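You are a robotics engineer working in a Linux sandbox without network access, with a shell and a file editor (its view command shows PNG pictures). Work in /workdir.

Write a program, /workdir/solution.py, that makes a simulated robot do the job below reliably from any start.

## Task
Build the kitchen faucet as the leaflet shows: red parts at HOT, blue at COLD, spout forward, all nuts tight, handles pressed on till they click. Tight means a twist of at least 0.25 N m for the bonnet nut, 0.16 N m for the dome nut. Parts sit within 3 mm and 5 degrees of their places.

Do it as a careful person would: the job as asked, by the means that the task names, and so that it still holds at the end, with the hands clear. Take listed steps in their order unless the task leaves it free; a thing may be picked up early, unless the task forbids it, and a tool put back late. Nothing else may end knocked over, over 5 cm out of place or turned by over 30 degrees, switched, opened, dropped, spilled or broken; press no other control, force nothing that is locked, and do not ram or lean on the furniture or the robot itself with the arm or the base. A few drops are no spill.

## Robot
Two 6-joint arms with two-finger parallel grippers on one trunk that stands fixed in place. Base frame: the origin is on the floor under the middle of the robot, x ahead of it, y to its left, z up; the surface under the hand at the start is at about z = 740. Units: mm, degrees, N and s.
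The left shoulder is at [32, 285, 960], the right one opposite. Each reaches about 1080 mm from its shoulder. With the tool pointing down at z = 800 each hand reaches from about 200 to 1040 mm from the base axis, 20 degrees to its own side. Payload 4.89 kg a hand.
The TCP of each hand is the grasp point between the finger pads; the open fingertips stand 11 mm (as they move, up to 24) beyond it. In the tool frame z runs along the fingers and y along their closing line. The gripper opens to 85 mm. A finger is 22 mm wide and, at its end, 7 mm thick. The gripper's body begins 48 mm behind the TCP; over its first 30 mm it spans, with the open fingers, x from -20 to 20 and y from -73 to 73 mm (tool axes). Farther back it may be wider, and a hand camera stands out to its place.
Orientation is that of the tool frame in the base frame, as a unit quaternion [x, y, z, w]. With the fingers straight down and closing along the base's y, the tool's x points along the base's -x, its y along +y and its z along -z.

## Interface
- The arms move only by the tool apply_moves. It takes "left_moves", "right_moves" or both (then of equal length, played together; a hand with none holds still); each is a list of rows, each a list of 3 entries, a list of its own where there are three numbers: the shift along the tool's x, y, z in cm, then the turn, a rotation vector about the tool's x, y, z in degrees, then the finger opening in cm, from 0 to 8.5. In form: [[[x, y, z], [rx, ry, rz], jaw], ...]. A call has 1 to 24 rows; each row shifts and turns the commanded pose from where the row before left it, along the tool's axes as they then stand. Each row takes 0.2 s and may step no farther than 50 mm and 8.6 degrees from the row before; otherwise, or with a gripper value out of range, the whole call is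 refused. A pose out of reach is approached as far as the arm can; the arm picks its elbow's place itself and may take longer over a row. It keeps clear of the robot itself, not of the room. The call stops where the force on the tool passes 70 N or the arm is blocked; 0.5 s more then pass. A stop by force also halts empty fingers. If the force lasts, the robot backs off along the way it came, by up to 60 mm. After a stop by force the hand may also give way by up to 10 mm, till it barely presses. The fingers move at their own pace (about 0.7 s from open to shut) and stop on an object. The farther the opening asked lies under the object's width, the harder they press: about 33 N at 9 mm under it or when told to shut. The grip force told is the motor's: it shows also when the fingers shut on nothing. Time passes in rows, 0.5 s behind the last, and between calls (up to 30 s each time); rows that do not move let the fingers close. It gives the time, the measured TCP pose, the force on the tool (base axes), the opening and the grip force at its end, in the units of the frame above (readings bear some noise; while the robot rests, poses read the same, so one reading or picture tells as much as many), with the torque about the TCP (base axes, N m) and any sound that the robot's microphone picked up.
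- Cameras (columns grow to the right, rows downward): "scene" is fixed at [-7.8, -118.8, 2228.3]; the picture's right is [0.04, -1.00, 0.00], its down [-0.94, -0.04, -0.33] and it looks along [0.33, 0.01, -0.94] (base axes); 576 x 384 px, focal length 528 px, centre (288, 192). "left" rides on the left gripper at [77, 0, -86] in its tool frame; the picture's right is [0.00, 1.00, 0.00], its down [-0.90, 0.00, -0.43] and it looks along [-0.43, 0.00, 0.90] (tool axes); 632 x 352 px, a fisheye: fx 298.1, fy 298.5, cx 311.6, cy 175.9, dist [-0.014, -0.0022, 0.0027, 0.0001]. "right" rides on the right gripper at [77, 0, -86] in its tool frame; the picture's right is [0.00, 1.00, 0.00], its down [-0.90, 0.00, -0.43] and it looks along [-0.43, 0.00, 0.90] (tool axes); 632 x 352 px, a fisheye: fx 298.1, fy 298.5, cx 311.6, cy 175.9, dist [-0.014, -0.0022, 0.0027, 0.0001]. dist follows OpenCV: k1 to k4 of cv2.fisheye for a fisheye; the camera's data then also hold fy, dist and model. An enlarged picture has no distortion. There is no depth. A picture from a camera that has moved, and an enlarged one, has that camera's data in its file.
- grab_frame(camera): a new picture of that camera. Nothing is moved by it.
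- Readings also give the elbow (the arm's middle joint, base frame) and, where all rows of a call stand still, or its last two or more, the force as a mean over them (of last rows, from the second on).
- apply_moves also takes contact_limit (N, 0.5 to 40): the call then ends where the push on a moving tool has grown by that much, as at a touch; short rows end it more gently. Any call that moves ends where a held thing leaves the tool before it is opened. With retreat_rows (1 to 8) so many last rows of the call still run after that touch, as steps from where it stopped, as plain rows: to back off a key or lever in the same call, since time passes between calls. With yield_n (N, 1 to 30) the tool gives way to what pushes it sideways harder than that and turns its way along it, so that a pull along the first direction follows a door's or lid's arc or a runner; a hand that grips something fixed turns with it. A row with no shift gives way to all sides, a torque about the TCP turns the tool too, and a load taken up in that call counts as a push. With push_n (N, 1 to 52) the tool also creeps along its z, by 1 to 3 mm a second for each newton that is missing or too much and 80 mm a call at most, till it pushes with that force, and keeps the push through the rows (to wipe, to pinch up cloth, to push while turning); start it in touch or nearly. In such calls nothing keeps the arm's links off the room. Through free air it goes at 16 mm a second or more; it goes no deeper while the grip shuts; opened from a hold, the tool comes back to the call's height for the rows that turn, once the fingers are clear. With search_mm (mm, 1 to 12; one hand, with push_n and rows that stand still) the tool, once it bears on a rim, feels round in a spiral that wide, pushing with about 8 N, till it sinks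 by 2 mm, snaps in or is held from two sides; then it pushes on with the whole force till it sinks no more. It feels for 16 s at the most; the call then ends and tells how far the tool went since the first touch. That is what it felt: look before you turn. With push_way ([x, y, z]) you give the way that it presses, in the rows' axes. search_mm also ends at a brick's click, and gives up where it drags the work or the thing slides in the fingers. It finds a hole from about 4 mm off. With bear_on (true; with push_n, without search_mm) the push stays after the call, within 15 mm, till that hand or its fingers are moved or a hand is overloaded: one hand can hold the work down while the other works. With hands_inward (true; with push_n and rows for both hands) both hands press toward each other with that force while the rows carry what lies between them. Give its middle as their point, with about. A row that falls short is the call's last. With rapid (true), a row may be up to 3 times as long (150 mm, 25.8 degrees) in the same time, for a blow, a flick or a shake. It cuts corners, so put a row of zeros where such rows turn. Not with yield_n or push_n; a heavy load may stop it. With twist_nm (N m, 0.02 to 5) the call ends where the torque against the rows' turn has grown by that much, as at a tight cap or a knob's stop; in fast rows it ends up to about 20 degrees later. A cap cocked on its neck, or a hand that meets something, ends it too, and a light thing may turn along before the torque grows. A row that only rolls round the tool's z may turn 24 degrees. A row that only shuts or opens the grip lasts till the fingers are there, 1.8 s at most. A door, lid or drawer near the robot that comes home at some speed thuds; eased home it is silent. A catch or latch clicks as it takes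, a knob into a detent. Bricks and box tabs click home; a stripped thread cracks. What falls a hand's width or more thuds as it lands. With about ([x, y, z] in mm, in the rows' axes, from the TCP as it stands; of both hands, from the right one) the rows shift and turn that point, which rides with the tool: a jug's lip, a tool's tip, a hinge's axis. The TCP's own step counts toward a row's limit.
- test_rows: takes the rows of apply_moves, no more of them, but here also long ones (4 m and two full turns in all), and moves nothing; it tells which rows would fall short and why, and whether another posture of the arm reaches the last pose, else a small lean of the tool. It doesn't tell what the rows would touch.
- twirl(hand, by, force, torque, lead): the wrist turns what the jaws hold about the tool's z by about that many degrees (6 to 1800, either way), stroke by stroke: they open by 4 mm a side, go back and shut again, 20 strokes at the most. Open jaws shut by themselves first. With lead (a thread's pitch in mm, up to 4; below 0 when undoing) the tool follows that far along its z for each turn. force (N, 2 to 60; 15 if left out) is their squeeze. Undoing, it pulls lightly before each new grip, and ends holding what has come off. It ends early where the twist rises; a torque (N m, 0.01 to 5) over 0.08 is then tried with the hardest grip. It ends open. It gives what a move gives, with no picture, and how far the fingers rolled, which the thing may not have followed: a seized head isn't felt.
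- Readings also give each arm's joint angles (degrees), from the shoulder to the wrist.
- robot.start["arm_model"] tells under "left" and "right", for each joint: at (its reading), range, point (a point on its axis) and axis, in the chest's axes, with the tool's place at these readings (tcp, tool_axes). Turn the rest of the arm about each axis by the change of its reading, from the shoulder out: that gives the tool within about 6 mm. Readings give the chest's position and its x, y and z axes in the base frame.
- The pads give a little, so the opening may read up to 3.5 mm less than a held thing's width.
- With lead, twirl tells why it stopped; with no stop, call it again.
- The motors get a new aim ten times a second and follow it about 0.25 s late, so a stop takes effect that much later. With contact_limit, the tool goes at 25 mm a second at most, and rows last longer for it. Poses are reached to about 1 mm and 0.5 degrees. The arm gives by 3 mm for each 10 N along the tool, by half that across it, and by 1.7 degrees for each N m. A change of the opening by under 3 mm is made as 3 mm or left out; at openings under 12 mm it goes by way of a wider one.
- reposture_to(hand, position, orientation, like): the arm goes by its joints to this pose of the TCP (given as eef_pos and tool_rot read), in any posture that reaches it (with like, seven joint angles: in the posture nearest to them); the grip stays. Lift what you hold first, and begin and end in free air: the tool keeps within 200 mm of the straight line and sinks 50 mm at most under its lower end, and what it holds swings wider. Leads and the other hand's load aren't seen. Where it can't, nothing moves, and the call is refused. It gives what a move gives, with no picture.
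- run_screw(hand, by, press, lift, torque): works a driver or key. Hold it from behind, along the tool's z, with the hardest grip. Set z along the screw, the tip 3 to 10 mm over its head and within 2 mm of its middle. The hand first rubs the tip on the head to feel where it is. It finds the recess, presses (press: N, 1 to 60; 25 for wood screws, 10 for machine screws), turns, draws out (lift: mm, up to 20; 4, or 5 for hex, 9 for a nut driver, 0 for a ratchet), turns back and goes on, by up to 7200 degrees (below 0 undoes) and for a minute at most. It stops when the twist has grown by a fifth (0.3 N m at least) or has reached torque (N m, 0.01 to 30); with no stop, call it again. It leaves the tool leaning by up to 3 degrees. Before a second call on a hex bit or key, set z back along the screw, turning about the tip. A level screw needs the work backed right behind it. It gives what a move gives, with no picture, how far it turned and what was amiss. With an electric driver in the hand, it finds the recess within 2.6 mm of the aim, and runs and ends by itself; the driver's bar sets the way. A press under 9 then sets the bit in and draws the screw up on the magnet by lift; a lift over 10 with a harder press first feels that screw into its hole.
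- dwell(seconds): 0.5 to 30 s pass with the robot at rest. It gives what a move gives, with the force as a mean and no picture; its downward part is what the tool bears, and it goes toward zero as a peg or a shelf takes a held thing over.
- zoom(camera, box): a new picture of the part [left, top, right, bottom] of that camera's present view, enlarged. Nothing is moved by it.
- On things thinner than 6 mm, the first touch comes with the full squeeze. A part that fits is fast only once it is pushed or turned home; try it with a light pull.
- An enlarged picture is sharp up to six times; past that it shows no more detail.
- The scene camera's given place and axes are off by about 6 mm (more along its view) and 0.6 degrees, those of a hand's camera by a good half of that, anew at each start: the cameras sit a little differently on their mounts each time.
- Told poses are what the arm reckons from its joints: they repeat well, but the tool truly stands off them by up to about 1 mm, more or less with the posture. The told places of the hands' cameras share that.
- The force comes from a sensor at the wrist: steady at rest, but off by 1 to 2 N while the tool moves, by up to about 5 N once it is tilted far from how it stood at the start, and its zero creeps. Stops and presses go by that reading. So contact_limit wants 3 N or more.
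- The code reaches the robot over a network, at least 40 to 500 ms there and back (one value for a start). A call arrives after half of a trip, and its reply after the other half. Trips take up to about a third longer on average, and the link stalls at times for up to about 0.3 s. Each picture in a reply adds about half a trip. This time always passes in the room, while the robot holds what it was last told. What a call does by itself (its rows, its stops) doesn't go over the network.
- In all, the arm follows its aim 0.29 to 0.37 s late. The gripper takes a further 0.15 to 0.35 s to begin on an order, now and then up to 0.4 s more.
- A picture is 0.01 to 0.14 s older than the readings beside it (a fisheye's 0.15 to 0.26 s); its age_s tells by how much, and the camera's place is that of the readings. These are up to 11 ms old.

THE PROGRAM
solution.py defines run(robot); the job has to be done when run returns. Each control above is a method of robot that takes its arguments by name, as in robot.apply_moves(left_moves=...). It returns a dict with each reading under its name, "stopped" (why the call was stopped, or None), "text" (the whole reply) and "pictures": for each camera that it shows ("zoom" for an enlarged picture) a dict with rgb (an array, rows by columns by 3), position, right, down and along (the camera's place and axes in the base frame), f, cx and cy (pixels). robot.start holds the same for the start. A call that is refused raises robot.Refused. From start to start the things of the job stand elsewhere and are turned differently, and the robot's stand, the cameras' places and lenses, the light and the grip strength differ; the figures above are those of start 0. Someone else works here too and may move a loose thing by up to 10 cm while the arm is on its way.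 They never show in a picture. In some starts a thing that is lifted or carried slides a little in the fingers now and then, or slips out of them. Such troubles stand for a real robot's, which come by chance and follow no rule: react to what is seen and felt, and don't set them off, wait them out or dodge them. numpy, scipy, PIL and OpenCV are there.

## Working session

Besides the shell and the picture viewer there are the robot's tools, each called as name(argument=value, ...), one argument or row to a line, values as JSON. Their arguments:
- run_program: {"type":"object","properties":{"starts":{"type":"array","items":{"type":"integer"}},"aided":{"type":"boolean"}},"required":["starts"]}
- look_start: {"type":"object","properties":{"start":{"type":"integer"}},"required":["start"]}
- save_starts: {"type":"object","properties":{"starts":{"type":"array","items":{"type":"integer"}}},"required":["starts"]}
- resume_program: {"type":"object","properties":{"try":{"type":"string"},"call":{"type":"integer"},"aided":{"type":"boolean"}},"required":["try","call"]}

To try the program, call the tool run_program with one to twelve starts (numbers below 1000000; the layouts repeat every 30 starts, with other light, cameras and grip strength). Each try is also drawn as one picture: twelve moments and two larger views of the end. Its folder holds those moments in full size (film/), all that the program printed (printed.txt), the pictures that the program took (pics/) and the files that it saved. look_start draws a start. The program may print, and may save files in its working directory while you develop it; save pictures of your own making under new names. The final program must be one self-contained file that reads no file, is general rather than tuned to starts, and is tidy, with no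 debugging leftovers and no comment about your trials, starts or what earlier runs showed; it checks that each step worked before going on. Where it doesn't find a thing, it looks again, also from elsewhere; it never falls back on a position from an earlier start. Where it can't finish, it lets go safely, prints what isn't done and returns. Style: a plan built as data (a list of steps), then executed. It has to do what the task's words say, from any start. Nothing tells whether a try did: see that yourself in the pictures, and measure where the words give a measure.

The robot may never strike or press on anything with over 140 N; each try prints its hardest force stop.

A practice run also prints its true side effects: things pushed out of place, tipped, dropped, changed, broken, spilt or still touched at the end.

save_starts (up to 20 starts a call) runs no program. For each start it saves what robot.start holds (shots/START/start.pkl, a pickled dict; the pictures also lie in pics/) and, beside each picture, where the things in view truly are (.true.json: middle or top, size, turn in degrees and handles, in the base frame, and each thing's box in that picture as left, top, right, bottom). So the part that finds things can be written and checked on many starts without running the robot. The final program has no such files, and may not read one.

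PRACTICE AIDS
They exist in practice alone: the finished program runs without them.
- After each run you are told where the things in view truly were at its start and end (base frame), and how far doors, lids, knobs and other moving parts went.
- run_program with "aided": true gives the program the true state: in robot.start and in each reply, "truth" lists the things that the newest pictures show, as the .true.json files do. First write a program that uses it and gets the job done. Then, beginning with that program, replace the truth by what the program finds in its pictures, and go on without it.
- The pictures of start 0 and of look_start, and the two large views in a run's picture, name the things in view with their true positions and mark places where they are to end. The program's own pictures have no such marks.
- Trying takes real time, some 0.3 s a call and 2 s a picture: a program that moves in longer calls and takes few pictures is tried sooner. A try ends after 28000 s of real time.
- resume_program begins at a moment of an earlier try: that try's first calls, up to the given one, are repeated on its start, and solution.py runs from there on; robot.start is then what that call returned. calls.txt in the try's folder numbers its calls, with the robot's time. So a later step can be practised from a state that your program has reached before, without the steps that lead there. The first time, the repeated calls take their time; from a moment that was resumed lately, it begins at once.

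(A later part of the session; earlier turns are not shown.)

```bash
cd /workdir/dev/src; cat 28_chart.py 30_calib.py 35_room.py
```

```text
# ---------------------------------------------------------------- the chart of the table

GREEN, GREY, WOOD, BRASS, RED, BLUE, BLACK, SEEN = range(8)


def chroma(rgb):
    """Redness, blueness and lightness on a logarithmic scale."""
    red, green, blue = np.moveaxis(np.log(rgb + np.float32(6)), -1, 0)
    return np.stack([red - green, blue - green, green], -1)


def colour_classes(view):
    """How far each pixel belongs to each colour, judged against the green table round it."""
    seen = unhidden(view)
    values = chroma(cv2.GaussianBlur(view.rgb, (0, 0), 0.6))
    table = np.median(values[(values[..., 0] < -0.07) & (values[..., 2] > 3.8) & (seen > 0)], axis=0)
    values = values - table
    red, blue, light = np.moveaxis(values, -1, 0)
    for _ in range(2):
        bare = (seen * (red + blue < 0.08) * (np.abs(red - blue) < 0.25) * (light > -1.0)).astype(np.float32)
        nearby = cv2.stackBlur(np.dstack([bare[..., None] * values, bare]), (121, 121))
        red, blue, light = np.moveaxis(values - nearby[..., :3] / (nearby[..., 3:] + 0.02), -1, 0)
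    plain = ramp(red - blue, 0.5, 0.36) * ramp(blue, 0.35, 0.25)
    classes = [
        ramp(red + blue, 0.11, 0.06) * plain,
        ramp(red + blue, 0.06, 0.11) * plain * ramp(light, -1.0, -0.7),
        ramp(red - blue, 0.36, 0.5) * ramp(red, 0.9, 0.7) * ramp(blue, -0.7, -0.5),
        ramp(blue, -0.5, -0.8) * ramp(red, 1.1, 0.8),
        ramp(red, 0.65, 0.9),
        ramp(blue, 0.25, 0.45),
        ramp(red + blue, 0.02, 0.1) * plain * ramp(light, -0.55, -0.9),
        np.ones_like(light)]
    return np.stack(classes, -1).astype(np.float32) * seen[..., None]


def unhidden(view):
    """A mask of the pixels that the gripper leaves free."""
    mask = np.ones(view.rgb.shape[:2], np.uint8)
    for low, high in finger_boxes(view.opening):
        corners = np.array(list(itertools.product(*zip(np.maximum(low - 3, [-99, -99, -70]), high + 3))))
        pixels = view.project(view.tool_place + corners @ view.tool_axes.T)
        cv2.fillConvexPoly(mask, cv2.convexHull(np.clip(pixels, -9000, 9000).astype(np.int32)), 0)
    return mask


def band(inner, outer):
    return lambda x, y: (np.hypot(x, y) >= inner) & (np.hypot(x, y) <= outer)


def patch(middle_x, middle_y, half_x, half_y):
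    return lambda x, y: (np.abs(x - middle_x) <= half_x) & (np.abs(y - middle_y) <= half_y)


def frame(half_x, half_y, width):
    outer, inner = patch(0, 0, half_x + width, half_y + width), patch(0, 0, half_x, half_y)
    return lambda x, y: outer(x, y) & ~inner(x, y)


class Chart:
    """The colours of several views, laid onto level planes and fused."""

    def __init__(self, views):
        self.views = views
        self.classes = [colour_classes(view) for view in views]

    def colours(self, points):
        """Colour classes at points (rows, columns, 3); views from straight above count most."""
        total = np.zeros(points.shape[:2] + (SEEN + 1,), np.float32)
        for view, classes in zip(self.views, self.classes):
            pixels = view.project(points).astype(np.float32)
            weight = np.exp(-np.linalg.norm((points - view.place)[..., :2], axis=-1) / 45).astype(np.float32)
            for first in (0, 4):
                total[..., first:first + 4] += weight[..., None] * cv2.remap(
                    classes[..., first:first + 4], pixels[..., 0], pixels[..., 1], cv2.INTER_LINEAR)
        return total / np.maximum(total[..., SEEN:], 1e-5)

    def search(self, pattern, z, yaws, extent, allowed):
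        """The pose of a flat pattern at the height z, first roughly anywhere and then finely."""
        middle, half, step, spin = at([600, 0], z), (500, 720), 6.0, 6.0
        for _ in range(2):
            grid = level_grid(middle, *half, step, z)
            colours = self.colours(grid)
            barred, best = ~allowed(grid), None
            for yaw in np.arange(yaws[0], yaws[1] + 0.1, spin):
                scores = correlate(colours, pattern, step, extent, yaw) - barred
                if best is None or scores.max() > best.match:
                    best = Pose(grid.reshape(-1, 3)[scores.argmax()], turn(UP * yaw), float(scores.max()))
            yaw = heading(best.axes[:, 0])
            middle, half, step, spin, yaws = best.place, (extent + 14,) * 2, 2.0, 1.0, (yaw - 5, yaw + 5)
        return best


def correlate(colours, pattern, step, extent, yaw=0.0):
    """Scores a pattern, a list of (region, {colour: weight}), at every point of a grid."""
    half = step * np.ceil(extent / step)
    x, y, _ = np.moveaxis(level_grid([0, 0], half, half, step, 0.0, -yaw), -1, 0)
    kernels = {}
    for region, weights in pattern:
        inside = region(x, y).astype(np.float32)
        for colour, weight in weights.items():
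            kernels[colour] = kernels.get(colour, 0) + inside * (weight / max(float(inside.sum()), 1.0))
    return sum(cv2.filter2D(colours[..., colour], -1, kernel, borderType=cv2.BORDER_CONSTANT)
               for colour, kernel in kernels.items())


# ---------------------------------------------------------------- camera calibration

BLOCK_TOP = TABLE + 36.0
WORDS = {"HOT": np.float32([1.0, -1.3, 0.3]), "COLD": np.float32([-1.0, 0.0, 1.0])}


def letters(view, word, place, yaw):
    """Pixels of the middles of a word's letters in reading order, or None."""
    step = 0.2
    grid = level_grid(place, 22, 52, step, BLOCK_TOP, yaw)
    patch = sample(view.rgb, view.project(grid)).astype(np.float32)
    patch /= np.percentile(patch, 70, axis=(0, 1))
    ink = cv2.GaussianBlur(patch @ WORDS[word], (0, 0), 1.0)
    ink -= np.median(ink)
    inked = (ink > 0.5 * cv2.dilate(ink, np.ones((17, 17)))) & (ink > 0.35 * np.percentile(ink, 97.5))
    count, labels, stats, middles = cv2.connectedComponentsWithStats(inked.astype(np.uint8))
    found = [k for k in range(1, count) if 25 < stats[k, cv2.CC_STAT_AREA] * step ** 2 < 200
             and 10 < stats[k, cv2.CC_STAT_HEIGHT] * step < 25]
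    if len(found) != len(word):
        return None
    found.sort(key=lambda k: -middles[k, 0])
    return view.project(np.array([grid[labels == k].mean(0) for k in found]))


def solve_mount(sightings):
    """The camera's mount that makes the sightings (view, word, pixels) of the letters agree."""
    def errors(mount):
        for view, _, _ in sightings:
            view.mount_at(mount)
        places = [(word, view.on_level(pixels, BLOCK_TOP)[:, :2]) for view, word, pixels in sightings]
        return [(place - np.mean([p for w, p in places if w == word], 0)).ravel() for word, place in places]

    def misfit(mount):
        return np.concatenate(errors(mount) + [mount * [0.02, 0.02, 0.01, 0.2, 0.2, 0.2]])

    while len(sightings) >= 6:
        mount = least_squares(misfit, least_squares(misfit, np.zeros(6)).x, loss="soft_l1", f_scale=0.2).x
        spreads = [np.sqrt(np.mean(error ** 2)) for error in errors(mount)]
        if max(spreads) < 0.5:
            return mount
        sightings = [sighting for sighting, spread in zip(sightings, spreads) if spread < max(spreads)]
    raise Setback("the letters on the body are not seen well enough")


# ---------------------------------------------------------------- what stands where

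@dataclass(frozen=True, eq=False)
class Part:
    """A kind of part.

    wall: width, lowest and highest level of the wall that is gripped.
    bite: the fingertips' level in a straight grip.
    pattern: its colours from above, at the given level.
    """
    name: str
    shape: Shape
    count: int
    wall: tuple
    bite: float
    level: float
    pattern: list
    reversible: bool = False


def coloured_parts(word, colour):
    return (Part(word + " handle", HANDLE, 1, (45.0, 6, 22), 8.0, 26,
                 [(band(0, 10), {colour: 1.0}), (band(15, 21), {GREY: 0.2, GREEN: -0.5, BRASS: -1.5})]),
            Part(word + " cartridge", CARTRIDGE, 1, (14.0, 17, 31), 20.0, 26,
                 [(band(0, 7), {colour: 1.1}), (band(0, 14), {BRASS: 0.6, GREY: -0.6}), (band(19, 24), {BRASS: -1.0})]))


HOT_HANDLE, HOT_CARTRIDGE = coloured_parts("hot", RED)
COLD_HANDLE, COLD_CARTRIDGE = coloured_parts("cold", BLUE)
BONNET_NUT = Part("bonnet nut", BONNET, 2, (39.0, 0, 14), 4.0, 16,
                  [(band(10, 18), {BRASS: 1.0}), (band(0, 6), {RED: -0.5, BLUE: -0.5}), (band(24, 28), {BRASS: -1.0})])
VALVE_COVER = Part("valve cover", COVER, 2, (49.4, 0, 31), 15.0, 34,
                   [(band(10, 17), {GREY: 0.4, BLACK: 0.3}), (band(19, 24), {GREY: 0.5, BLACK: 0.4}),
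                    (band(0, 6), {BLACK: 0.2}), (band(33, 39), {GREEN: 0.8, WOOD: 0.8}), (band(0, 9), {SEEN: -0.8})])
DOME_NUT = Part("dome nut", DOME, 1, (36.0, 0, 16), 4.0, 16,
                [(band(0, 8), {GREY: 0.5, BLACK: 0.3}), (band(9, 16), {GREY: 0.5, BLACK: 0.3}),
                 (band(21, 27), {GREY: -1.0})])
SLIP_RING = Part("slip ring", RING, 2, (36.0, 0, 4), 0.4, 6,
                 [(band(12.5, 17), {GREY: 1.0}), (band(0, 8), {GREY: -0.7}), (band(21, 26), {GREY: -0.7})], True)
SEAT_WASHER = Part("seat washer", WASHER, 2, (19.4, 0, 6), 3.0, 6,
                   [(band(0, 8), {BLACK: 1.1, GREY: 0.6}), (band(13, 18), {BLACK: -1.0, GREY: -1.0})], True)
SWING_SPOUT = Part("swing spout", SPOUT, 1, (17.9, 0, 0), 0.0, 45,
                   [(patch(0, 0, 80, 10), {GREY: 1.3}), (patch(0, 28, 80, 6), {GREY: -1.3}),
                    (patch(0, -28, 80, 6), {GREY: -1.3})])
TURNED_PARTS = (HOT_HANDLE, COLD_HANDLE, HOT_CARTRIDGE, COLD_CARTRIDGE, BONNET_NUT, SLIP_RING, VALVE_COVER, DOME_NUT,
                SEAT_WASHER)

BODY_PATTERN = [(patch(0, 0, 73, 158), {GREEN: -1.0, WOOD: -1.0}), (frame(60, 145, 13), {GREY: 0.5}),
                (frame(77, 162, 12), {GREEN: 0.5}), (patch(-51, 99, 8, 26), {RED: 0.5}),
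                (patch(-51, -99, 8, 26), {BLUE: 0.5})]
BOARD_PATTERN = [(frame(26, 122, 8), {WOOD: 0.5}), (patch(0, 0, 34, 130), {WOOD: 0.5, GREEN: -1.0}),
                 (frame(34, 130, 8), {WOOD: -0.8})]
REST_PATTERN = [(frame(100, 22, 8), {WOOD: 0.5}), (patch(0, 0, 108, 30), {WOOD: 0.5, GREEN: -1.0}),
                (frame(108, 30, 8), {WOOD: -0.8})]
LEAFLET_PATTERN = [(patch(12, 0, 12, 210), {GREY: 0.5, GREEN: -0.5}), (patch(-8, 0, 8, 210), {GREEN: 0.3, GREY: -0.3}),
                   (patch(12, 220, 12, 10), {GREEN: 0.2}), (patch(12, -220, 12, 10), {GREEN: 0.2})]

SEATS = {"HOT": 100.0, "POST": 0.0, "COLD": -100.0}
DECK = TABLE + 50.0
BLOCKS = {"body": [(0, 0, 75, 160, 36), (0, 0, 30, 130, 50)],
          "board": [(0, 0, 34, 130, 6), (0, 0, 9.5, 130, 15)],
          "rest": [(0, 0, 108, 30, 12), (-87.5, 0, 15, 16, 46), (77.5, 0, 10.5, 10.5, 35)],
          "leaflet": [(97, 0, 97 - 12 * k, 210, 33 * (k + 1)) for k in range(8)]}


@dataclass(eq=False)
class Thing:
    """Something loose where it was seen; part is None where it is not known which."""
    part: Part
    pose: Pose
    shape: Shape = None

    def __post_init__(self):
        self.shape = self.shape or self.part.shape

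    @property
    def middle(self):
        return self.pose.apply(self.shape.middle)


@dataclass(frozen=True)
class Fitting:
    """A part on its seat.

    guide: the shape that it is aimed at, and the level of that shape's foot.
    release, home: the levels of its foot when it is let go and when it is finished.
    """
    part: Part
    seat: str
    guide: tuple
    release: float
    home: float


def disc(radius):
    return cv2.getStructuringElement(cv2.MORPH_ELLIPSE, (2 * radius + 1, 2 * radius + 1))


class Terrain:
    """A height map of the table top with a grain of 1 mm."""
    CORNER = np.array([0.0, -900.0])

    def __init__(self, heights=TABLE):
        self.heights = np.array(np.broadcast_to(heights, (1300, 1800)), np.float32)

    def cells(self, points):
        cells = np.clip(points[..., :2] - self.CORNER + 0.5, 0, np.array(self.heights.shape) - 1).astype(int)
        return cells[..., 0], cells[..., 1]

    def under(self, points):
        return self.heights[self.cells(np.asarray(points, float))]

    def add(self, points):
        np.maximum.at(self.heights, self.cells(points), points[..., 2].astype(np.float32))

    def widened(self, margin):
        return Terrain(cv2.dilate(self.heights, disc(margin) if margin < 10 else np.ones((2 * margin + 1,) * 2)))


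class Room:
    """The furniture, the loose things and the fittings that are mounted."""

    def __init__(self):
        self.furniture, self.seats, self.loose, self.mounted = {}, {}, [], []
        self.ground, self.inset = Terrain(TABLE + 280), Terrain()

    def on_seat(self, name, level):
        """The pose of something on a seat, with its x forward."""
        return Pose(at(self.seats[name], level), turn(UP * (heading(self.seats["HOT"] - self.seats["COLD"]) + 90)))

    def fixtures(self):
        bare = [Thing(None, self.on_seat(name, DECK), POST if name == "POST" else VALVE) for name in self.seats]
        return bare + [Thing(fitting.part, self.on_seat(fitting.seat, fitting.home)) for fitting in self.mounted]

    def terrain(self, aside=None):
        terrain = Terrain(self.ground.heights)
        for thing in self.fixtures() + self.loose:
            if thing is not aside:
                terrain.add(thing.pose.apply(thing.shape.surface(0.7)))
        return terrain

    def top_of(self, seat):
        return max(thing.pose.place[2] + thing.shape.height for thing in self.fixtures()
                   if gap(thing.pose.place, self.seats[seat]) < 1)

    def free_spots(self, near):
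        """Bare places on the table, and a map of the distance from all that stands on it or is to."""
        terrain = self.terrain()
        terrain.add(self.on_seat("POST", DECK).apply(SPOUT.surface(3.0)))
        bare = (terrain.heights < TABLE + 1) & (self.inset.heights > 0)
        clearance = Terrain(cv2.distanceTransform(bare.astype(np.uint8), cv2.DIST_L2, 5))
        spots = level_grid(near, 600, 700, 20.0, TABLE).reshape(-1, 3)
        return spots[clearance.under(spots) > 35], clearance

    def clear_of(self, name, points, margin):
        if name not in self.furniture:
            return np.ones(points.shape[:-1], bool)
        x, y, _ = np.moveaxis(self.furniture[name].local(points), -1, 0)
        middle_x, middle_y, half_x, half_y, _ = BLOCKS[name][0]
        return ~patch(middle_x, middle_y, half_x + margin, half_y + margin)(x, y)

    def read_furniture(self, chart):
        def find(name, pattern, z, yaws, extent, allowed):
            pose = chart.search(pattern, z, yaws, extent, allowed)
            if pose.match > 0.45:
                self.furniture[name] = pose
            elif name == "body":
                raise Setback("the faucet body is not seen")

        find("body", BODY_PATTERN, BLOCK_TOP, (-60, 60), 196, lambda grid: grid[..., 0] > 250)
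        self.seats = {name: self.furniture["body"].apply([0.0, y, 0.0]) for name, y in SEATS.items()}
        find("board", BOARD_PATTERN, TABLE + 7, (-90, 84), 146, lambda grid: self.clear_of("body", grid, 20))
        find("rest", REST_PATTERN, TABLE + 12, (-90, 84), 124, lambda grid: self.clear_of("board", grid, 20))
        find("leaflet", LEAFLET_PATTERN, TABLE, (-48, 48), 232, lambda grid: grid[..., 0] > self.seats["POST"][0])
        self.ground = Terrain()
        for name, pose in self.furniture.items():
            for x, y, half_x, half_y, height in BLOCKS[name]:
                self.ground.add(level_grid(pose.apply([x, y, 0]), half_x, half_y, 0.7, TABLE + height,
                                           heading(pose.axes[:, 0])))
        grid = level_grid([649, 0], 648, 898, 4.0, TABLE + 10)
        colours = chart.colours(grid)
        bulky = (cv2.blur(colours[..., GREEN] + colours[..., WOOD], (5, 5)) < 0.5) & self.clear_of("body", grid, 16)
        bulky = ndimage.binary_opening(bulky, disc(8), border_value=1) | ~self.clear_of("leaflet", grid, 0)
        regions, _ = ndimage.label(~bulky)
        table = ndimage.binary_opening(regions == np.bincount(regions[~bulky]).argmax(), disc(6))
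        inset = 4.0 * ndimage.distance_transform_edt(table & (grid[..., 0] < self.seats["POST"][0] + 330))
        self.inset = Terrain(cv2.resize(inset, self.ground.heights.shape[::-1]))

    def missing(self, part):
        return part.count - sum(fitting.part is part for fitting in self.mounted)

    def read_parts(self, chart):
        """Finds the parts that are still loose, and whatever else lies about."""
        grid = level_grid([600, 0], 480, 700, 2.0, TABLE)
        free = self.inset.under(grid) > 8
        grid[..., 2] = np.minimum(cv2.medianBlur(self.ground.under(grid), 5), DECK)
        grid[..., 2][~self.clear_of("board", grid, 4)] = TABLE + 12
        self.loose = []

        def strike(thing, margin=7.0):
            for point in thing.pose.apply(thing.shape.skeleton):
                free[gap(grid, point) < thing.shape.radius + margin] = False

        def note(thing):
            self.loose.append(thing)
            strike(thing)

        for fixture in self.fixtures():
            strike(fixture, 17.0)
        if self.missing(SWING_SPOUT) and (pose := self.find_spout(chart)).match > 0.4:
            note(Thing(SWING_SPOUT, pose))
        layers = {level: chart.colours(grid + UP * level) for level in {part.level for part in TURNED_PARTS}}
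        for part in TURNED_PARTS:
            scores = correlate(layers[part.level], part.pattern, 2.0, 40)
            for _ in range(self.missing(part)):
                best = np.unravel_index(np.argmax(scores * free), scores.shape)
                if scores[best] * free[best] > 0.45:
                    note(Thing(part, self.standing_at(grid[best], float(scores[best]))))
        for thing in self.loose:
            strike(thing, 12.0)
        colours = layers[6]
        coloured = colours[..., [BRASS, RED, BLUE]].sum(-1) + colours[..., BLACK] * (grid[..., 2] < DECK)
        odd = np.where(self.clear_of("body", grid, 16), colours[..., SEEN] - colours[..., GREEN] - colours[..., WOOD],
                       coloured * ~self.clear_of("body", grid, -4))
        blobs, count = ndimage.label(ndimage.binary_opening((odd > 0.7) & free, np.ones((3, 3))))
        for blob in (grid[blobs == k + 1] for k in range(count)):
            if 35 < len(blob) < 1000 and self.inset.under(blob).min() > 14:
                note(Thing(None, self.standing_at(blob.mean(0)), WASHER if len(blob) < 120 else BONNET))

    def standing_at(self, place, match=0.0):
        return Pose(at(place, np.percentile(self.ground.under(level_grid(place, 8, 8, 2.0, TABLE)), 70)), match=match)

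    def find_spout(self, chart):
        """The spout's pose that lays its middle line on metal in all views."""
        bar = chart.search(SWING_SPOUT.pattern, TABLE + 40, (-90, 84), 90,
                           lambda grid: self.clear_of("body", grid, 8) & (self.inset.under(grid) > 25))
        near = sorted(zip(chart.views, chart.classes), key=lambda pair: gap(pair[0].place, bar.place))[:5]
        metals = [classes[..., GREY] + 0.5 * (classes[..., BLACK] + 1 - classes[..., SEEN]) for _, classes in near]
        angles = np.radians(np.arange(0, 360, 45))
        rim = [[15.5 * np.cos(angle), 15.5 * np.sin(angle), z] for angle in angles for z in (4, 26)]
        points = np.vstack([SPOUT.skeleton[1:], rim])

        def fit(pose, sigma):
            blurred = [cv2.GaussianBlur(metal, (0, 0), sigma) for metal in metals]

            def moved(twist):
                return pose.moved(twist * [1, 1, 1, 0.02, 0.01, 0.01])

            def misfit(twist):
                placed = moved(twist).apply(points)
                return np.concatenate([1 - ndimage.map_coordinates(image, view.project(placed).T[::-1], order=1, cval=0.5)
                                       for (view, _), image in zip(near, blurred)])

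            result = least_squares(misfit, np.zeros(6), max_nfev=30)
            return Pose(moved(result.x).place, moved(result.x).axes, 1 - float(result.fun.mean()))

        fits = []
        for yaw, roll in itertools.product((0, 180), (-80, 0, 80)):
            axes = bar.axes @ turn(UP * yaw) @ turn([roll, 0, 0]) @ turn([0, 12, 0])
            pose = Pose(at(bar.place, TABLE + (35 if roll == 0 else 20)) - axes @ [75, 0, 36], axes)
            for sigma in (7.0, 3.5, 1.5):
                pose = fit(pose, sigma)
            fits.append(pose)
        return max(fits, key=lambda pose: pose.match)
```

```bash
cd /workdir/dev/src; cat 40_motion.py 45_grips.py
```

```text
# ---------------------------------------------------------------- moving about

PARKING = np.array([380.0, 520.0, 1080.0])
FLIGHT_LEVEL = TABLE + 120.0
CARRY_LEVEL = TABLE + 52.0


@functools.cache
def gripper_points(*openings):
    """Points all through the gripper at these openings, its camera and its flange, in the tool's axes."""
    boxes = [box for opening in openings for box in finger_boxes(opening)[:-1]]
    boxes += [finger_boxes(85.0)[-1], ([55, -28, -125], [100, 28, -72]), ([-42, -42, -200], [42, 42, -110])]
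    points = []
    for low, high in boxes:
        step = 3.5 if high[2] > 0 else 12.0
        ticks = [np.linspace(a, b, int((b - a) / step) + 2) for a, b in zip(low, high)]
        points.append(np.stack(np.meshgrid(*ticks), -1).reshape(-1, 3))
    return np.vstack(points)


def arm_points(hand, pose, openings):
    """Points of the gripper and of the forearm's underside, with the tool at a pose."""
    plane = turn(UP * hand.wrist(pose.place, pose.axes)[2])
    forearm = level_grid(plane @ [-150, 60 * hand.side, 0], 200, 110, 20.0, -58.0, heading(plane[:, 0]))
    return np.vstack([pose.apply(gripper_points(*openings)), pose.apply(-242 * UP) + forearm.reshape(-1, 3)])


@dataclass
class Option:
    """A pose for a tool, the fingers' openings there, and the last straight stretch that leads to it."""
    cost: float
    hand: Hand
    pose: Pose
    openings: tuple
    runup: np.ndarray = field(default_factory=lambda: np.zeros(3))

    @property
    def start(self):
        return Pose(self.pose.place - self.runup, self.pose.axes)

    def like(self, other):
        return (self.hand is other.hand and np.linalg.norm(self.pose.place - other.pose.place) < 15
                and np.linalg.norm(turn_of(self.pose.axes.T @ other.pose.axes)) < 9)


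def cheapest(options, *extras):
    """Options in the order of their whole cost; the extra costs are worked out only where they matter."""
    heap = sorted((option.cost, k, 0) for k, option in enumerate(options))
    while heap:
        cost, k, stage = heapq.heappop(heap)
        if stage == len(extras):
            yield options[k]
        elif (extra := extras[stage](options[k])) < 40:
            heapq.heappush(heap, (cost + extra, k, stage + 1))


class Pilot:
    """Takes the hands about, clear of each other and of all that the room holds."""

    def __init__(self, room, hands):
        self.room, self.hands = room, hands

    def approach(self, options, aside=None):
        """Goes to the start of the best option that is clear and within reach, and gives that option or None."""
        terrain = self.room.terrain(aside)
        layers = [(terrain.widened(margin), weight, clear) for margin, weight, clear in
                  ((1, 500.0, 1.0), (4, 7.0, -1.5), (9, 2.0, -1.5))]

        def effort(option):
            hand, goal = option.hand, option.pose
            spin = abs(hand.twist(goal.place, goal.axes) - hand.twist(hand.place, hand.axes))
            return (max(hand.strain(pose.place, pose.axes) for pose in (option.start, goal)) + spin / 150
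                    + gap(goal.place, hand.place) / 500 + gap(goal.place, hand.base) / 500)

        def risk(option):
            points = arm_points(option.hand, option.pose, option.openings)
            points = np.vstack([points - share * option.runup for share in (0.0, 0.3, 1.0)])
            return sum(weight * ramp(np.max(layer.under(points) - points[:, 2]), clear, clear + 4)
                       for layer, weight, clear in layers)

        refused = []
        for option in cheapest(options, effort, risk):
            if any(option.like(other) for other in refused):
                continue
            hand = option.hand
            self.make_way(hand)
            route = self.route(hand, option.start, option.openings[0])
            if hand.reaches(route + [option.pose]):
                if not hand.load:
                    hand.jaw = option.openings[0]
                hand.follow(route)
                return option
            refused.append(option)
            if len(refused) == 30:
                break
        return None

    def make_way(self, hand):
        for other in self.hands:
            if other is not hand:
                self.park(other)

    def park(self, hand):
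        goal = Pose(PARKING * [1, hand.side, 1], tool())
        if np.linalg.norm(hand.place - goal.place) > 10:
            hand.follow(self.route(hand, goal, hand.jaw))

    def route(self, hand, goal, opening):
        """Poses that lead up, across at a safe height and down to a goal; round the leaflet if that is shorter."""
        terrain = self.room.terrain().widened(16)
        routes = [self.crossing(hand, [], goal, opening, terrain)]
        top = max(pose.place[2] for pose in routes[0])
        if "leaflet" in self.room.furniture and top > max(hand.place[2], goal.place[2], TABLE + 220) + 1:
            left, right, front = self.room.furniture["leaflet"].apply([[-110, 330, 0], [-110, -330, 0], [-250, 0, 0]])
            routes += [self.crossing(hand, vias, goal, opening, terrain)
                       for vias in ([left], [right], [front], [left, right], [right, left])]
        route = min(routes, key=lambda poses: np.abs(np.diff([pose.place for pose in poses], axis=0) * [1, 1, 3]).sum())
        rise = [Pose(place, hand.axes) for place in subdivided(np.array([hand.place, route[1].place]), 18.0)]
        sink = [Pose(place, goal.axes) for place in subdivided(np.array([route[-2].place, goal.place]), 18.0)]
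        return (rise[1:] + rise[-1:] if len(rise) > 2 else []) + route[2:-1] + (sink if len(sink) > 2 else [goal])

    @staticmethod
    def crossing(hand, vias, goal, opening, terrain):
        """The hand's pose, poses along a line through the vias that keep over the terrain, and the goal."""
        start = hand.pose
        line = np.array([start.place, *vias, goal.place])
        lengths = np.concatenate([[0], np.cumsum(gap(line[1:], line[:-1]) + 1e-3)])
        spin = abs(hand.twist(goal.place, goal.axes) - hand.twist(start.place, start.axes))
        shares = np.linspace(0, 1, int(max(lengths[-1] / 30, (spin + angle_between(start.axis, goal.axis)) / 7)) + 2)
        places = np.stack([np.interp(shares * lengths[-1], lengths, line[:, k]) for k in range(3)], -1)
        places[:, 2] = np.interp(shares, [0, 1], line[[0, -1], 2])
        least = np.minimum(np.interp(shares, [0, 1], gap(line[[0, -1]], hand.base)), 320)
        outward = (places - hand.base) * [1, 1, 0]
        places += unit(outward) * np.maximum(least - gap(places, hand.base), 0)[:, None]
        poses = [Pose(*pair) for pair in zip(places, hand.between(start, goal, places, shares))]
        levels = []
        for pose in poses:
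            points = arm_points(hand, pose, (float(round(hand.opening)), opening))
            if hand.load:
                points = np.vstack([points, pose.carrying(hand.held).apply(hand.load.shape.surface(5.0))])
            rise = np.max(np.maximum(terrain.under(points) + 14, CARRY_LEVEL) - points[:, 2])
            levels.append(max(pose.place[2] + rise, 0.0 if hand.load else FLIGHT_LEVEL))
        levels = np.maximum(places[:, 2], ndimage.grey_dilation(levels, structure=-12.0 * np.maximum(
            np.abs(np.arange(-12, 13)) - 1, 0), mode="nearest"))
        return [start] + [Pose(at(pose.place, level), pose.axes) for pose, level in zip(poses, levels)] + [goal]


# ---------------------------------------------------------------- ways to grip and to lie

TUBE_POINT = np.array([60.0, 0.0, 22.8])
TUBE_WAY = unit(SPOUT.tube[2, :3] - SPOUT.tube[1, :3])
SPOUT_STANCE = turn([0.0, -11.0, 0.0]) @ UP


def gripping_at(point, axes, width, across=0.0, depth=0.0):
    """The tool pose that has a point between the pads, a depth behind the fingertips."""
    return Pose(point - axes @ [across, 0.0, tip_length(width) - depth], axes)


def straight_grip(part):
    """The tool's pose in a part's axes in which it is mounted."""
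    if part is SWING_SPOUT:
        return gripping_at(TUBE_POINT, tool(), part.wall[0], depth=8.0)
    return gripping_at(UP * part.bite, tool(), part.wall[0])


@functools.cache
def grips(part):
    """Tool poses in a part's axes that hold it well, each with a cost that grows with its slant."""
    width, low, high = part.wall
    if part is SWING_SPOUT:
        ways = [(turn(TUBE_WAY * roll) @ tool(spin, lean), depth, abs(roll) / 6 + abs(lean) / 10 + (8 - depth) / 3)
                for roll, spin, lean, depth in itertools.product(range(-170, 181, 10), (0, 180), (0, -15, 15, -30, 30),
                                                                 (8, 5, 3))]
        return [(cost, gripping_at(TUBE_POINT, axes, width, depth=depth)) for axes, depth, cost in ways]
    wall = np.linspace(low, high, 25)[:, None] * UP
    fingers = gripper_points(width + 1.0)
    found = []
    for lean, across, higher in itertools.product(range(-170, 181, 10), (0, -4, 4, -8, 8), (0, 1.5, 3, 5, 8)):
        grip = gripping_at(wall[12], tool(0, lean), width, across, wall[12, 2] - part.bite - higher)
        x, _, z = grip.local(wall).T
        held = np.mean((np.abs(x) < 10) & (z < tip_length(width)))
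        if held * (high - low) > 2 and not part.shape.contains(grip.apply(fingers)).any():
            found.append((abs(lean) / 8 + abs(across) / 8 + higher / 4 + 3 * (1 - held), grip))
    least = min(cost for cost, _ in found)
    return [(cost - least, Pose(turn(UP * spin) @ grip.place, turn(UP * spin) @ grip.axes))
            for cost, grip in found for spin in range(0, 360, 15)]


def is_straight(part, grip):
    """Whether a part that is gripped so can be mounted."""
    forward = part is not SWING_SPOUT or grip.axes[0, 0] < 0
    return forward and angle_between(grip.axis, -UP) < (16 if part is SWING_SPOUT else 11)


def lying(shape, axes, spot):
    """The pose in which a shape with these axes rests on a spot."""
    return Pose(spot - at(axes @ shape.middle, (shape.surface(3.0) @ axes[2]).min()), axes)


def fit_pose(shape, pose, views):
    """A part's pose in close views, from one that is roughly right."""
    if shape is SPOUT:
        guesses = [Pose(pose.apply(SPOUT.middle - turn([roll, 0, 0]) @ SPOUT.middle), pose.axes @ turn([roll, 0, 0]))
                   for roll in (0, -15, 15, -30, 30)]
        fits = [refine(shape, slide(shape, guess, views, 10, 8), views, FREE, (4, 3, 2, 1.2, 0.8, 0.5)) for guess in guesses]
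        return max(fits, key=lambda fit: fit.match)
    return squared(shape, refine(shape, slide(shape, pose, views, 8, 4), views, FREE), views)


def squared(shape, pose, views):
    """A turned part's pose, made upright if it nearly is."""
    return refine(shape, Pose(pose.place), views, SHIFT) if pose.tilt < 3 else pose


def fit_swing(pose, views):
    """The pose of the spout on its post, however it is swung."""
    guesses = [slide(SPOUT, Pose(pose.place, turn(UP * yaw) @ pose.axes), views, 1.6) for yaw in np.arange(-45, 46, 0.75)]
    return refine(SPOUT, max(guesses, key=lambda guess: guess.match), views, FREE, (2, 1.2, 0.8, 0.5))


def is_sure(part, pose):
    return pose.match > (0.25 if part is SWING_SPOUT else 0.55)


def holds_washer(valve, views):
    """Whether a valve's bore is dark, and its rim bright all round."""
    angles = np.radians(np.arange(0, 360, 15))
    circles = valve.apply([[[r * np.cos(a), r * np.sin(a), VALVE.height] for a in angles] for r in (4, 6, 8, 12.6)])
    reds = [sample(view.rgb, view.project(circles))[..., 0] for view in views]
    return all(np.median(red[:3]) < 0.35 * np.percentile(red[3], 15) for red in reds)


def search_pose(part, spot, views, ground):
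    """The pose of a turned part that lies or leans in any way near a spot."""
    shape, guesses = part.shape, []
    for axis in directions(130):
        if axis[2] > -0.1 or not part.reversible:
            pose = lying(shape, swing(UP, axis), spot)
            guesses.append(slide(shape, pose, views, 12, 0, ground))
    guesses.sort(key=lambda guess: -guess.match)
    fits = [refine(shape, slide(shape, guess, views, 4, 6), views, FREE, (2, 1.5, 1.2, 0.8, 0.5, 0.35))
            for guess in guesses[:10]]
    pose = max(fits, key=lambda fit: fit.match)
    if part.reversible and pose.tilt > 90:
        pose = pose.carrying(Pose(UP * shape.height, DOWNWARD, pose.match))
    return squared(shape, pose, views)
```

```bash
cd /workdir/dev/src; cat 50_job.py 60_plan.py
```

```text
# ---------------------------------------------------------------- the job

STATIONS = np.array([(380, 430), (580, 430), (780, 430), (780, 140), (580, 140), (380, 140)], float)
NUDGES = 0.7 * np.array([(0, 0, 0), (0, 0, 0), (1, 0, 0), (-1, 0, 0), (0, 1, 0), (0, -1, 0),
                         (1.4, 1.4, 0), (-1.4, -1.4, 0), (1.4, -1.4, 0), (-1.4, 1.4, 0)])


class Job:
    """The actions that the plan's steps name; each raises Setback unless it has seen that it worked."""

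    def __init__(self, robot):
        self.robot = robot
        self.hands = [Hand(robot, "left"), Hand(robot, "right")]
        self.room = Room()
        self.pilot = Pilot(self.room, self.hands)
        self.surveys, self.overview, self.hints = 0, [], []
        self.able, self.barred = self.hands, set()
        self.retrying = False

    # ---- looking

    def survey(self):
        """Looks over the whole table from above, each time from somewhat elsewhere."""
        shift = 35.0 * np.sin(self.surveys * np.array([2.4, 4.0]))
        self.surveys += 1
        self.overview = []
        for hand in self.hands:
            for station in (STATIONS + shift) * [1, hand.side]:
                if self.pilot.approach([Option(0, hand, Pose(at(station, PARKING[2]), tool()), (85.0,))]):
                    self.overview.append((hand, hand.look(at(station - [20, 0], TABLE), 330)))
        self.read_overview()

    def read_overview(self):
        for hand, view in self.overview:
            view.mount_at(hand.mount)
        chart = Chart([view for _, view in self.overview])
        self.room.read_furniture(chart)
        self.room.read_parts(chart)

    def calibrate(self, index):
        """Finds how a hand's camera sits on its mount, from the letters on the body seen from many sides."""
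        hand, body = self.hands[index], self.room.furniture["body"]
        places = {"HOT": body.apply([-51, 99, 0]), "COLD": body.apply([-51, -99, 0])}
        near, far = ("HOT", "COLD") if hand.side > 0 else ("COLD", "HOT")
        middle, aside = (places[near] + places[far]) / 2, [0, 45 * hand.side, 0]
        sightings = []
        for place, z, yaw, words in ((middle + aside, 1000, -90, places), (middle - aside, 1000, 90, places),
                                     (places[far], 870, 90, [far]), (places[far], 850, 0, [far]),
                                     (places[near], 880, -90, [near]), (places[near], 850, 0, [near]),
                                     (places[near], 880, 90, [near])):
            inward = unit(at(hand.base - place, 0))
            if self.pilot.approach([Option(shift / 10, hand, Pose(at(place + shift * inward, z), tool(yaw * hand.side)),
                                           (85.0,)) for shift in (0, 25, 50)]):
                for word in words:
                    view = hand.look(places[word], 48)
                    pixels = letters(view, word, places[word], heading(body.axes[:, 0]))
                    if pixels is not None:
                        sightings.append((view, word, pixels))
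        hand.mount = solve_mount(sightings)

    def close_views(self, point, radius):
        """Two pictures that show a radius round a point, taken well apart."""
        height = max(165.0, 2.6 * radius, FLIGHT_LEVEL - CAMERA_PLACE[2] - point[2])
        views = []
        while len(views) < 2:
            options = []
            for hand, spin, way, lift in itertools.product(self.hands, range(-180, 180, 30), (1, -1), (0, 40, 90)):
                axes = tool(yaw_of(hand.axes) + spin)
                eye = point + axes @ np.array([0.25, 0.25 * way, -1.0]) * (height + lift)
                if all(gap(eye, view.place) > 0.4 * height for view in views):
                    options.append(Option(lift / 30, hand, Pose(eye - axes @ CAMERA_PLACE, axes), (85.0,)))
            views.append(self.reach(options, "a place to look from").hand.look(point, radius))
        return views

    def inspect(self, part, guess):
        """A part's pose near a guess, and the pictures that show it."""
        views = self.close_views(guess.apply(part.shape.middle), part.shape.size + 20)
        pose = fit_pose(part.shape, guess, views)
        if pose.match < 0.68 and part is not SWING_SPOUT:
            pose = max(pose, search_pose(part, guess.place, views, self.room.ground), key=lambda fit: fit.match)
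        return pose, views

    def locate(self, part, near):
        """A loose part of a kind, seen closely; where none is, the table is looked over again."""
        for count in range(3):
            things = [thing for thing in self.room.loose + self.hints if thing.part in (part, None)
                      or count == 2 and thing.shape is not part.shape]
            things.sort(key=lambda thing: (thing.part is not part, thing in self.hints, gap(thing.middle, near)))
            for thing in things if count else things[:1]:
                pose, views = self.inspect(part, thing.pose)
                if is_sure(part, pose):
                    return self.note(Thing(part, pose), thing), views
            if count < 2:
                self.survey()
        raise Setback(f"no {part.name} is found")

    def note(self, thing, instead=None):
        """Enters a thing that was seen closely, in the place of what was thought to be there."""
        def stays(other):
            same = 12 if other.part not in (None, thing.part) else thing.shape.radius + 6
            return other is not instead and gap(other.middle, thing.pose.apply(thing.shape.skeleton)).min() > same

        self.hints = [hint for hint in self.hints if stays(hint)]
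        self.room.loose = [other for other in self.room.loose if stays(other)] + [thing]
        return thing

    def sits(self, fitting, level):
        """Whether a part sits on its seat at a level; one that is seen higher or askew is noted as loose."""
        part, goal = fitting.part, self.room.on_seat(fitting.seat, level)
        views = self.close_views(goal.apply(part.shape.middle), part.shape.size + 20)
        if part is SEAT_WASHER and holds_washer(self.room.on_seat(fitting.seat, DECK), views):
            return True
        pose = fit_swing(goal, views) if part is SWING_SPOUT else fit_pose(part.shape, goal, views)
        if is_sure(part, pose) and np.all(np.abs(pose.place - goal.place) < [3, 3, 1.8]) and pose.tilt < 4:
            return part is not SEAT_WASHER
        if part is not SWING_SPOUT:
            pose = max(pose, search_pose(part, goal.place, views, None), key=lambda fit: fit.match)
        if is_sure(part, pose) and pose.apply(part.shape.middle)[2] > goal.apply(part.shape.middle)[2]:
            self.note(Thing(part, pose))
        return False

    def watch(self, hand):
        """Looks at how the load sits in the fingers, and gives its pose."""
        part, shape = hand.load, hand.load.shape
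        view = hand.look(hand.load_pose.apply(shape.skeleton[0]), shape.radius + 20)
        pose = refine(shape, hand.load_pose, [view])
        if part is SWING_SPOUT or pose.match < 0.6 or gap(pose.place, hand.load_pose.place) > 0.8:
            slid = slide(shape, hand.load_pose, [view], 6, 0 if part is SEAT_WASHER else 6)
            fits = [refine(shape, guess, [view], LEVEL if part is SEAT_WASHER else FREE, (2, 1.2, 0.8, 0.5, 0.35))
                    for guess in (pose, slid)]
            pose = max(fits, key=lambda fit: fit.match)
        if pose.match < 0.45:
            raise Setback(f"the {part.name} has slid in the fingers")
        hand.held = hand.pose.relative(pose)
        return pose

    # ---- handling

    def reach(self, options, what, aside=None):
        option = self.pilot.approach(options, aside)
        if not option:
            raise Setback(f"no hand gets to {what}")
        return option

    def straddle(self, thing, views, options):
        """Brings a hand's fingers down on a thing after a last look; gives the hand."""
        part, shape = thing.part, thing.shape
        option = self.reach(options, f"the {part.name}", thing)
        hand, grip = option.hand, thing.pose.relative(option.pose)
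        view = hand.look(thing.middle if part is not SWING_SPOUT else thing.pose.apply([35, 0, 20]),
                         min(shape.size + 15, 75))
        last = refine(shape, slide(shape, thing.pose, [view], 3), [view])
        if last.match < 0.7 * min(thing.pose.match, 0.6) or gap(last.place, thing.pose.place) > 2.5:
            raise Setback(f"the {part.name} is no longer where it was seen")
        thing.pose = refine(shape, thing.pose, views + [view], SHIFT if thing.pose.tilt < 1 else FREE)
        goal = thing.pose.carrying(grip).place
        for _ in range(2):
            if not hand.feel(goal - hand.aim.place, 6.0) or np.linalg.norm(goal - hand.place) < 2:
                return hand
        raise Setback(f"the fingers are stopped short of the {part.name}")

    def grasp(self, part, seat, near):
        """Takes up a loose part, if it can be done in the grip and by a hand that suit its seat."""
        thing, views = self.locate(part, near)
        self.able = [hand for hand in self.hands if (hand, part, seat) not in self.barred and any(
            hand.strain(option.pose.place, option.pose.axes) < 20
            for option in self.seatings(hand, part, straight_grip(part), self.room.on_seat(seat, DECK + 20)))]
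        self.able = self.able or self.hands
        width, options = part.wall[0], []
        for cost, grip in grips(part):
            if thing.pose.axes[2] @ grip.axis < -0.63:
                pose, straight = thing.pose.carrying(grip), is_straight(part, grip)
                options += [Option(cost + (14 - spare) / 4 + (0 if straight and hand in self.able else 8), hand, pose,
                                   (width + spare, width), 40 * pose.axis) for hand in self.hands for spare in (14, 7)]
        hand = self.straddle(thing, views, options)
        hand.set_jaw(0.0 if part is SWING_SPOUT else width - (4.0 if part is SEAT_WASHER else 5.5))
        if not (hand.gripping and -3.5 < hand.opening - width < 2):
            hand.set_jaw(width + 7)
            raise Setback(f"the fingers do not hold the {part.name}")
        self.room.loose.remove(thing)
        view = hand.look(thing.pose.apply(part.shape.skeleton[0]), part.shape.radius + 20)
        pose = refine(part.shape, slide(part.shape, thing.pose, [view], 2.5), [view])
        hand.load, hand.held = part, hand.pose.relative(pose)
        return hand

    @staticmethod
    def seatings(hand, part, grip, goal, rise=0.0):
        """The options for a hand to bring a part that it holds in a grip to a goal on a seat."""
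        spins = range(-24, 25, 6) if part is SWING_SPOUT else range(0, 360, 15)
        return [Option(abs(spin) / 4 if part is SWING_SPOUT else 0, hand,
                       Pose(goal.place, turn(UP * spin) @ goal.axes).carrying(grip), (part.wall[0] + 9,), -UP * rise)
                for spin in spins]

    def let_go(self, hand):
        width, hand.load = hand.load.wall[0], None
        hand.set_jaw(width + 9)
        hand.shift(-45 * hand.pose.axis)

    def set_down(self, hand):
        """Stands the load on a free spot, as upright as the grip allows, for a hand that can mount it."""
        part, shape, grip = hand.load, hand.load.shape, hand.held.inverse
        spots, clearance = self.room.free_spots(hand.place)
        stance = DOWNWARD @ hand.held.axes @ (SPOUT_STANCE if part is SWING_SPOUT else UP)
        stance *= -1 if part.reversible and stance[2] < 0 else 1
        options = []
        for (short, penalty), yaw in itertools.product(((0, 0), (10, 2), (20, 4), (30, 7), (90, 15)), range(0, 360, 20)):
            axes = turn(UP * yaw) @ swing(stance, UP, short) @ DOWNWARD
            if angle_between(axes[:, 2], -UP) < 51:
                resting = lying(shape, axes @ hand.held.axes, np.zeros(3))
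                room = clearance.under(spots[:, None] + resting.apply(shape.skeleton)).min(1) - shape.radius
                again = resting.carrying(straight_grip(part)) if part is SWING_SPOUT else Pose(30 * UP, DOWNWARD)
                costs = (penalty + 6 * ramp(room, 70, 30) + 99 * (room < 25) + gap(spots, hand.place) / 300
                         + np.min([other.strain(spots + again.place, again.axes) for other in self.able], 0))
                whole = costs + hand.strain(spots + resting.apply(grip.place), axes)
                options += [Option(costs[k], hand, Pose(spots[k] + resting.apply(grip.place), axes),
                                   (part.wall[0] + 9,), -25 * UP) for k in np.argsort(whole)[:20] if costs[k] < 60]
        option = self.reach(options, f"a free spot for the {part.name}")
        hand.feel(option.runup - UP)
        pose = hand.load_pose
        if angle_between(pose.axis, UP) < 40 and part is not SWING_SPOUT:
            pose = Pose(at(pose.apply(shape.middle), TABLE))
        self.note(Thing(part, pose))
        self.let_go(hand)

    def bring(self, fitting, entry):
        """Gives a hand that holds a part upright over its seat; it is set down and gripped anew if need be."""
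        part, goal = fitting.part, self.room.on_seat(fitting.seat, fitting.release)
        for _ in range(4):
            hand = self.grasp(part, fitting.seat, goal.apply([120, 0, 0]))
            if hand in self.able and is_straight(part, hand.held.inverse):
                if self.pilot.approach(self.seatings(hand, part, hand.held.inverse, goal, entry + 25 - fitting.release)):
                    return hand
                self.barred.add((hand, part, fitting.seat))
            self.set_down(hand)
        raise Setback(f"the {part.name} is not gripped straight")

    def sight_seat(self, hand, fitting):
        """Looks past the load at its seat, and notes just where that is."""
        shape, guide = fitting.guide[0], self.room.on_seat(fitting.seat, fitting.guide[1])
        shifts = [[0, 48, 0], [0, -48, 0]] + [[-37, 0, 0]] * (fitting.part is not SWING_SPOUT)
        self.reach([Option(abs(shift[1]) / 10, hand, Pose(hand.pose.apply(shift), hand.axes), (fitting.part.wall[0],))
                    for shift in shifts], "a view of the seat")
        view = hand.look(guide.apply(UP * (shape.height - 8)), 34)
        pose = refine(shape, slide(shape, guide, [view], 7), [view])
        if pose.match < 0.5:
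            raise Setback(f"the {fitting.seat} seat is not seen where it was")
        self.room.seats[fitting.seat] = pose.place

    def align(self, hand, place):
        """Holds the load upright with its foot at a place."""
        for count in range(4):
            pose = self.watch(hand) if count else hand.load_pose
            goal = Pose(place, swing(pose.axis, UP) @ pose.axes).carrying(hand.held.inverse)
            hand.follow([Pose(at(goal.place, max(goal.place[2], hand.place[2] - 12)), goal.axes), goal], 12.0)
            if count and gap(pose.place, place) < 1.0 and pose.tilt < 2:
                return

    @staticmethod
    def lower(hand, level):
        """Lets the load down till its foot is at a level or is stuck; tells whether it got there."""
        while True:
            before = hand.load_pose.place[2]
            hand.feel(UP * (level - before))
            now = hand.load_pose.place[2]
            if now < level + 1.8 or now > before - 1.5:
                return now < level + 1.8

    # ---- the steps

    def mount(self, fitting):
        """Puts a part onto its seat."""
        part = fitting.part
        level = fitting.home if part in (SEAT_WASHER, SLIP_RING) else fitting.release
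        if not (self.retrying and self.sits(fitting, level)):
            entry = self.room.top_of(fitting.seat)
            hand = self.bring(fitting, entry)
            self.sight_seat(hand, fitting)
            for nudge in NUDGES:
                self.align(hand, at(self.room.seats[fitting.seat], entry + 3) + nudge)
                if self.lower(hand, fitting.release):
                    break
                entry = min(entry, hand.load_pose.place[2])
                hand.shift(3 * UP)
            else:
                raise Setback(f"the {part.name} does not go onto its seat")
            self.note(Thing(part, hand.load_pose))
            self.let_go(hand)
            if not self.sits(fitting, level):
                raise Setback(f"the {part.name} does not sit right")
        self.room.mounted.append(fitting)
        self.room.loose = [thing for thing in self.room.loose if thing.part is not part
                           or self.room.missing(part) and gap(thing.middle, self.room.seats[fitting.seat]) > 20]

    def work_on(self, fitting, grip, opening):
        """Brings a hand into a grip on a mounted part, turned in any way about its axis."""
        part = fitting.part
        guess = self.room.on_seat(fitting.seat, (fitting.release + fitting.home) / 2)
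        views = self.close_views(guess.apply(part.shape.middle), part.shape.size + 20)
        thing = Thing(part, fit_pose(part.shape, guess, views))
        if not is_sure(part, thing.pose):
            raise Setback(f"the {part.name} is not seen on its seat")
        thing.pose = Pose(thing.pose.place, match=thing.pose.match)
        return self.straddle(thing, views, [
            Option(0, hand, Pose(thing.pose.place, turn(UP * spin)).carrying(grip), (opening,), -30 * UP)
            for hand in self.hands for spin in range(0, 360, 15)])

    def tighten(self, fitting, torque):
        """Runs a nut down till the twist has risen to a torque."""
        part = fitting.part
        hand = self.work_on(fitting, straight_grip(part), part.wall[0] + 12)
        for _ in range(3):
            reply = hand.read(self.robot.twirl(hand=hand.name, by=1800, force=20, torque=torque, lead=1.5))
            if tight := "torque asked" in (reply["stopped"] or ""):
                break
        hand.jaw = hand.opening
        hand.shift(45 * UP)
        if not (tight and self.sits(fitting, fitting.home)):
            raise Setback(f"the {part.name} is not tight")

    def press(self, fitting):
        """Presses a handle down with shut fingers till it clicks."""
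        clicks = sum(hand.clicks for hand in self.hands)
        hand = self.work_on(fitting, gripping_at(UP * (HANDLE.height + 1), tool(), 0.0), 0.0)
        hand.feel(-6 * UP)
        for force in (22, 32, 42, 52):
            hand.play(hand.still(6), push_n=force)
            if clicked := sum(each.clicks for each in self.hands) > clicks:
                break
        hand.shift(45 * UP)
        if not ((clicked or self.retrying) and self.sits(fitting, fitting.home)):
            raise Setback(f"the {fitting.part.name} has not clicked")

    def clear_way(self, spout):
        """Moves the parts aside that the spout would cover."""
        for _ in range(4):
            line = self.room.on_seat(spout.seat, spout.home).apply(SPOUT.skeleton)
            covered = [thing for thing in self.room.loose
                       if thing.part in (SLIP_RING, DOME_NUT) and gap(thing.middle, line).min() < 60]
            if not covered:
                return
            self.set_down(self.grasp(covered[0].part, spout.seat, covered[0].middle))

    def aim(self, spout, nut, torque):
        """Swings the spout forward by closing the fingers on it, and tries its nut afterwards."""
        for _ in range(5):
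            goal = self.room.on_seat(spout.seat, spout.home)
            pose = fit_swing(goal, self.close_views(goal.apply(SPOUT.middle), SPOUT.size + 20))
            if not is_sure(SWING_SPOUT, pose):
                raise Setback("the spout is not seen on its post")
            error = wrap(heading(pose.axes[:, 0]) - heading(goal.axes[:, 0]))
            if abs(error) < 1.5:
                return
            step = np.clip(error, -12, 12)
            goal = Pose(at(pose.place, spout.home), turn(UP * (error - step)) @ goal.axes)
            opening = float(round(32 + 4 * abs(step)))
            options = [Option(0, hand, goal.carrying(gripping_at(np.array([100, 0, 43.7]), tool(spin), 17.0, depth=16.0)),
                              (opening,), -50 * UP) for hand in self.hands for spin in (0, 180)]
            option = self.reach(options, "the spout")
            if option.hand.feel(option.runup, 6.0):
                raise Setback("the fingers are stopped short of the spout")
            option.hand.set_jaw(16.0)
            option.hand.set_jaw(30.0)
            option.hand.shift(55 * UP)
            self.tighten(nut, torque)
        raise Setback("the spout does not stay forward")

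    def free_hands(self):
        """Puts down what the hands hold, or notes where they lost it, and parks them."""
        for hand in self.hands:
            for _ in range(2):
                with contextlib.suppress(Setback):
                    hand.set_jaw(hand.jaw)
                    if hand.load:
                        self.set_down(hand)
            if hand.load:
                self.hints.append(Thing(hand.load, self.room.standing_at(hand.load_pose.place)))
                if hand.gripping:
                    hand.feel(UP * (TABLE - hand.load_pose.place[2]))
                self.let_go(hand)
            elif hand.place[2] < FLIGHT_LEVEL:
                hand.shift(-45 * hand.pose.axis)
        for hand in sorted(self.hands, key=lambda hand: hand.place[2]):
            self.pilot.park(hand)


# ---------------------------------------------------------------- the plan

BONNET_TORQUE, DOME_TORQUE = 0.38, 0.26
ATTEMPTS = 6

VALVES = ("HOT", "COLD")
WASHERS = [Fitting(SEAT_WASHER, seat, (VALVE, DECK), 811.3, 794.0) for seat in VALVES]
CARTRIDGES = [Fitting(part, seat, (VALVE, DECK), 800.0, 800.0)
              for part, seat in zip((HOT_CARTRIDGE, COLD_CARTRIDGE), VALVES)]
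BONNETS = [Fitting(BONNET_NUT, seat, (CARTRIDGE, 800.0), 810.0, 804.7) for seat in VALVES]
COVERS = [Fitting(VALVE_COVER, seat, (BONNET, 804.7), 790.0, 790.0) for seat in VALVES]
HANDLES = [Fitting(part, seat, (STEM, 800.0), 833.4, 832.0) for part, seat in zip((HOT_HANDLE, COLD_HANDLE), VALVES)]
LOWER_RING = Fitting(SLIP_RING, "POST", (POST, DECK), 791.0, 790.0)
SPOUT_ON_POST = Fitting(SWING_SPOUT, "POST", (POST, DECK), 794.0, 794.0)
UPPER_RING = Fitting(SLIP_RING, "POST", (POST, DECK), 825.0, 824.0)
DOME_ON_POST = Fitting(DOME_NUT, "POST", (POST, DECK), 833.3, 828.5)


def named(fitting):
    return f"the {fitting.part.name} at {fitting.seat}"


def mounting(fitting):
    return f"mount {named(fitting)}", Job.mount, fitting


PLAN = [
    ("look over the table", Job.survey),
    ("calibrate the left camera", Job.calibrate, 0),
    ("calibrate the right camera", Job.calibrate, 1),
    ("chart the table", Job.read_overview),
    *map(mounting, WASHERS + CARTRIDGES),
    *[step for nut in BONNETS for step in (mounting(nut), (f"tighten {named(nut)}", Job.tighten, nut, BONNET_TORQUE))],
    *map(mounting, COVERS),
    *[step for handle in HANDLES for step in (mounting(handle), (f"press {named(handle)}", Job.press, handle))],
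    mounting(LOWER_RING),
    ("clear the way for the spout", Job.clear_way, SPOUT_ON_POST),
    *map(mounting, (SPOUT_ON_POST, UPPER_RING, DOME_ON_POST)),
    (f"tighten {named(DOME_ON_POST)}", Job.tighten, DOME_ON_POST, DOME_TORQUE),
    ("aim the spout forward", Job.aim, SPOUT_ON_POST, DOME_ON_POST, DOME_TORQUE),
]


def carry_out(job, title, action, *arguments):
    """Tries a step; after a setback it frees the hands, looks over the table and tries again."""
    for count in range(ATTEMPTS):
        job.retrying = count > 0
        try:
            if job.retrying:
                job.free_hands()
                job.survey()
            action(job, *arguments)
            return True
        except (Setback, job.robot.Refused) as setback:
            print(f"{title}: {setback}")
    return False


def run(robot):
    job = Job(robot)
    left_over = list(itertools.dropwhile(lambda step: carry_out(job, *step), PLAN))
    with contextlib.suppress(Setback, robot.Refused):
        job.free_hands()
    print("Not done: " + "; ".join(step[0] for step in left_over) if left_over else "The faucet is built.")
```

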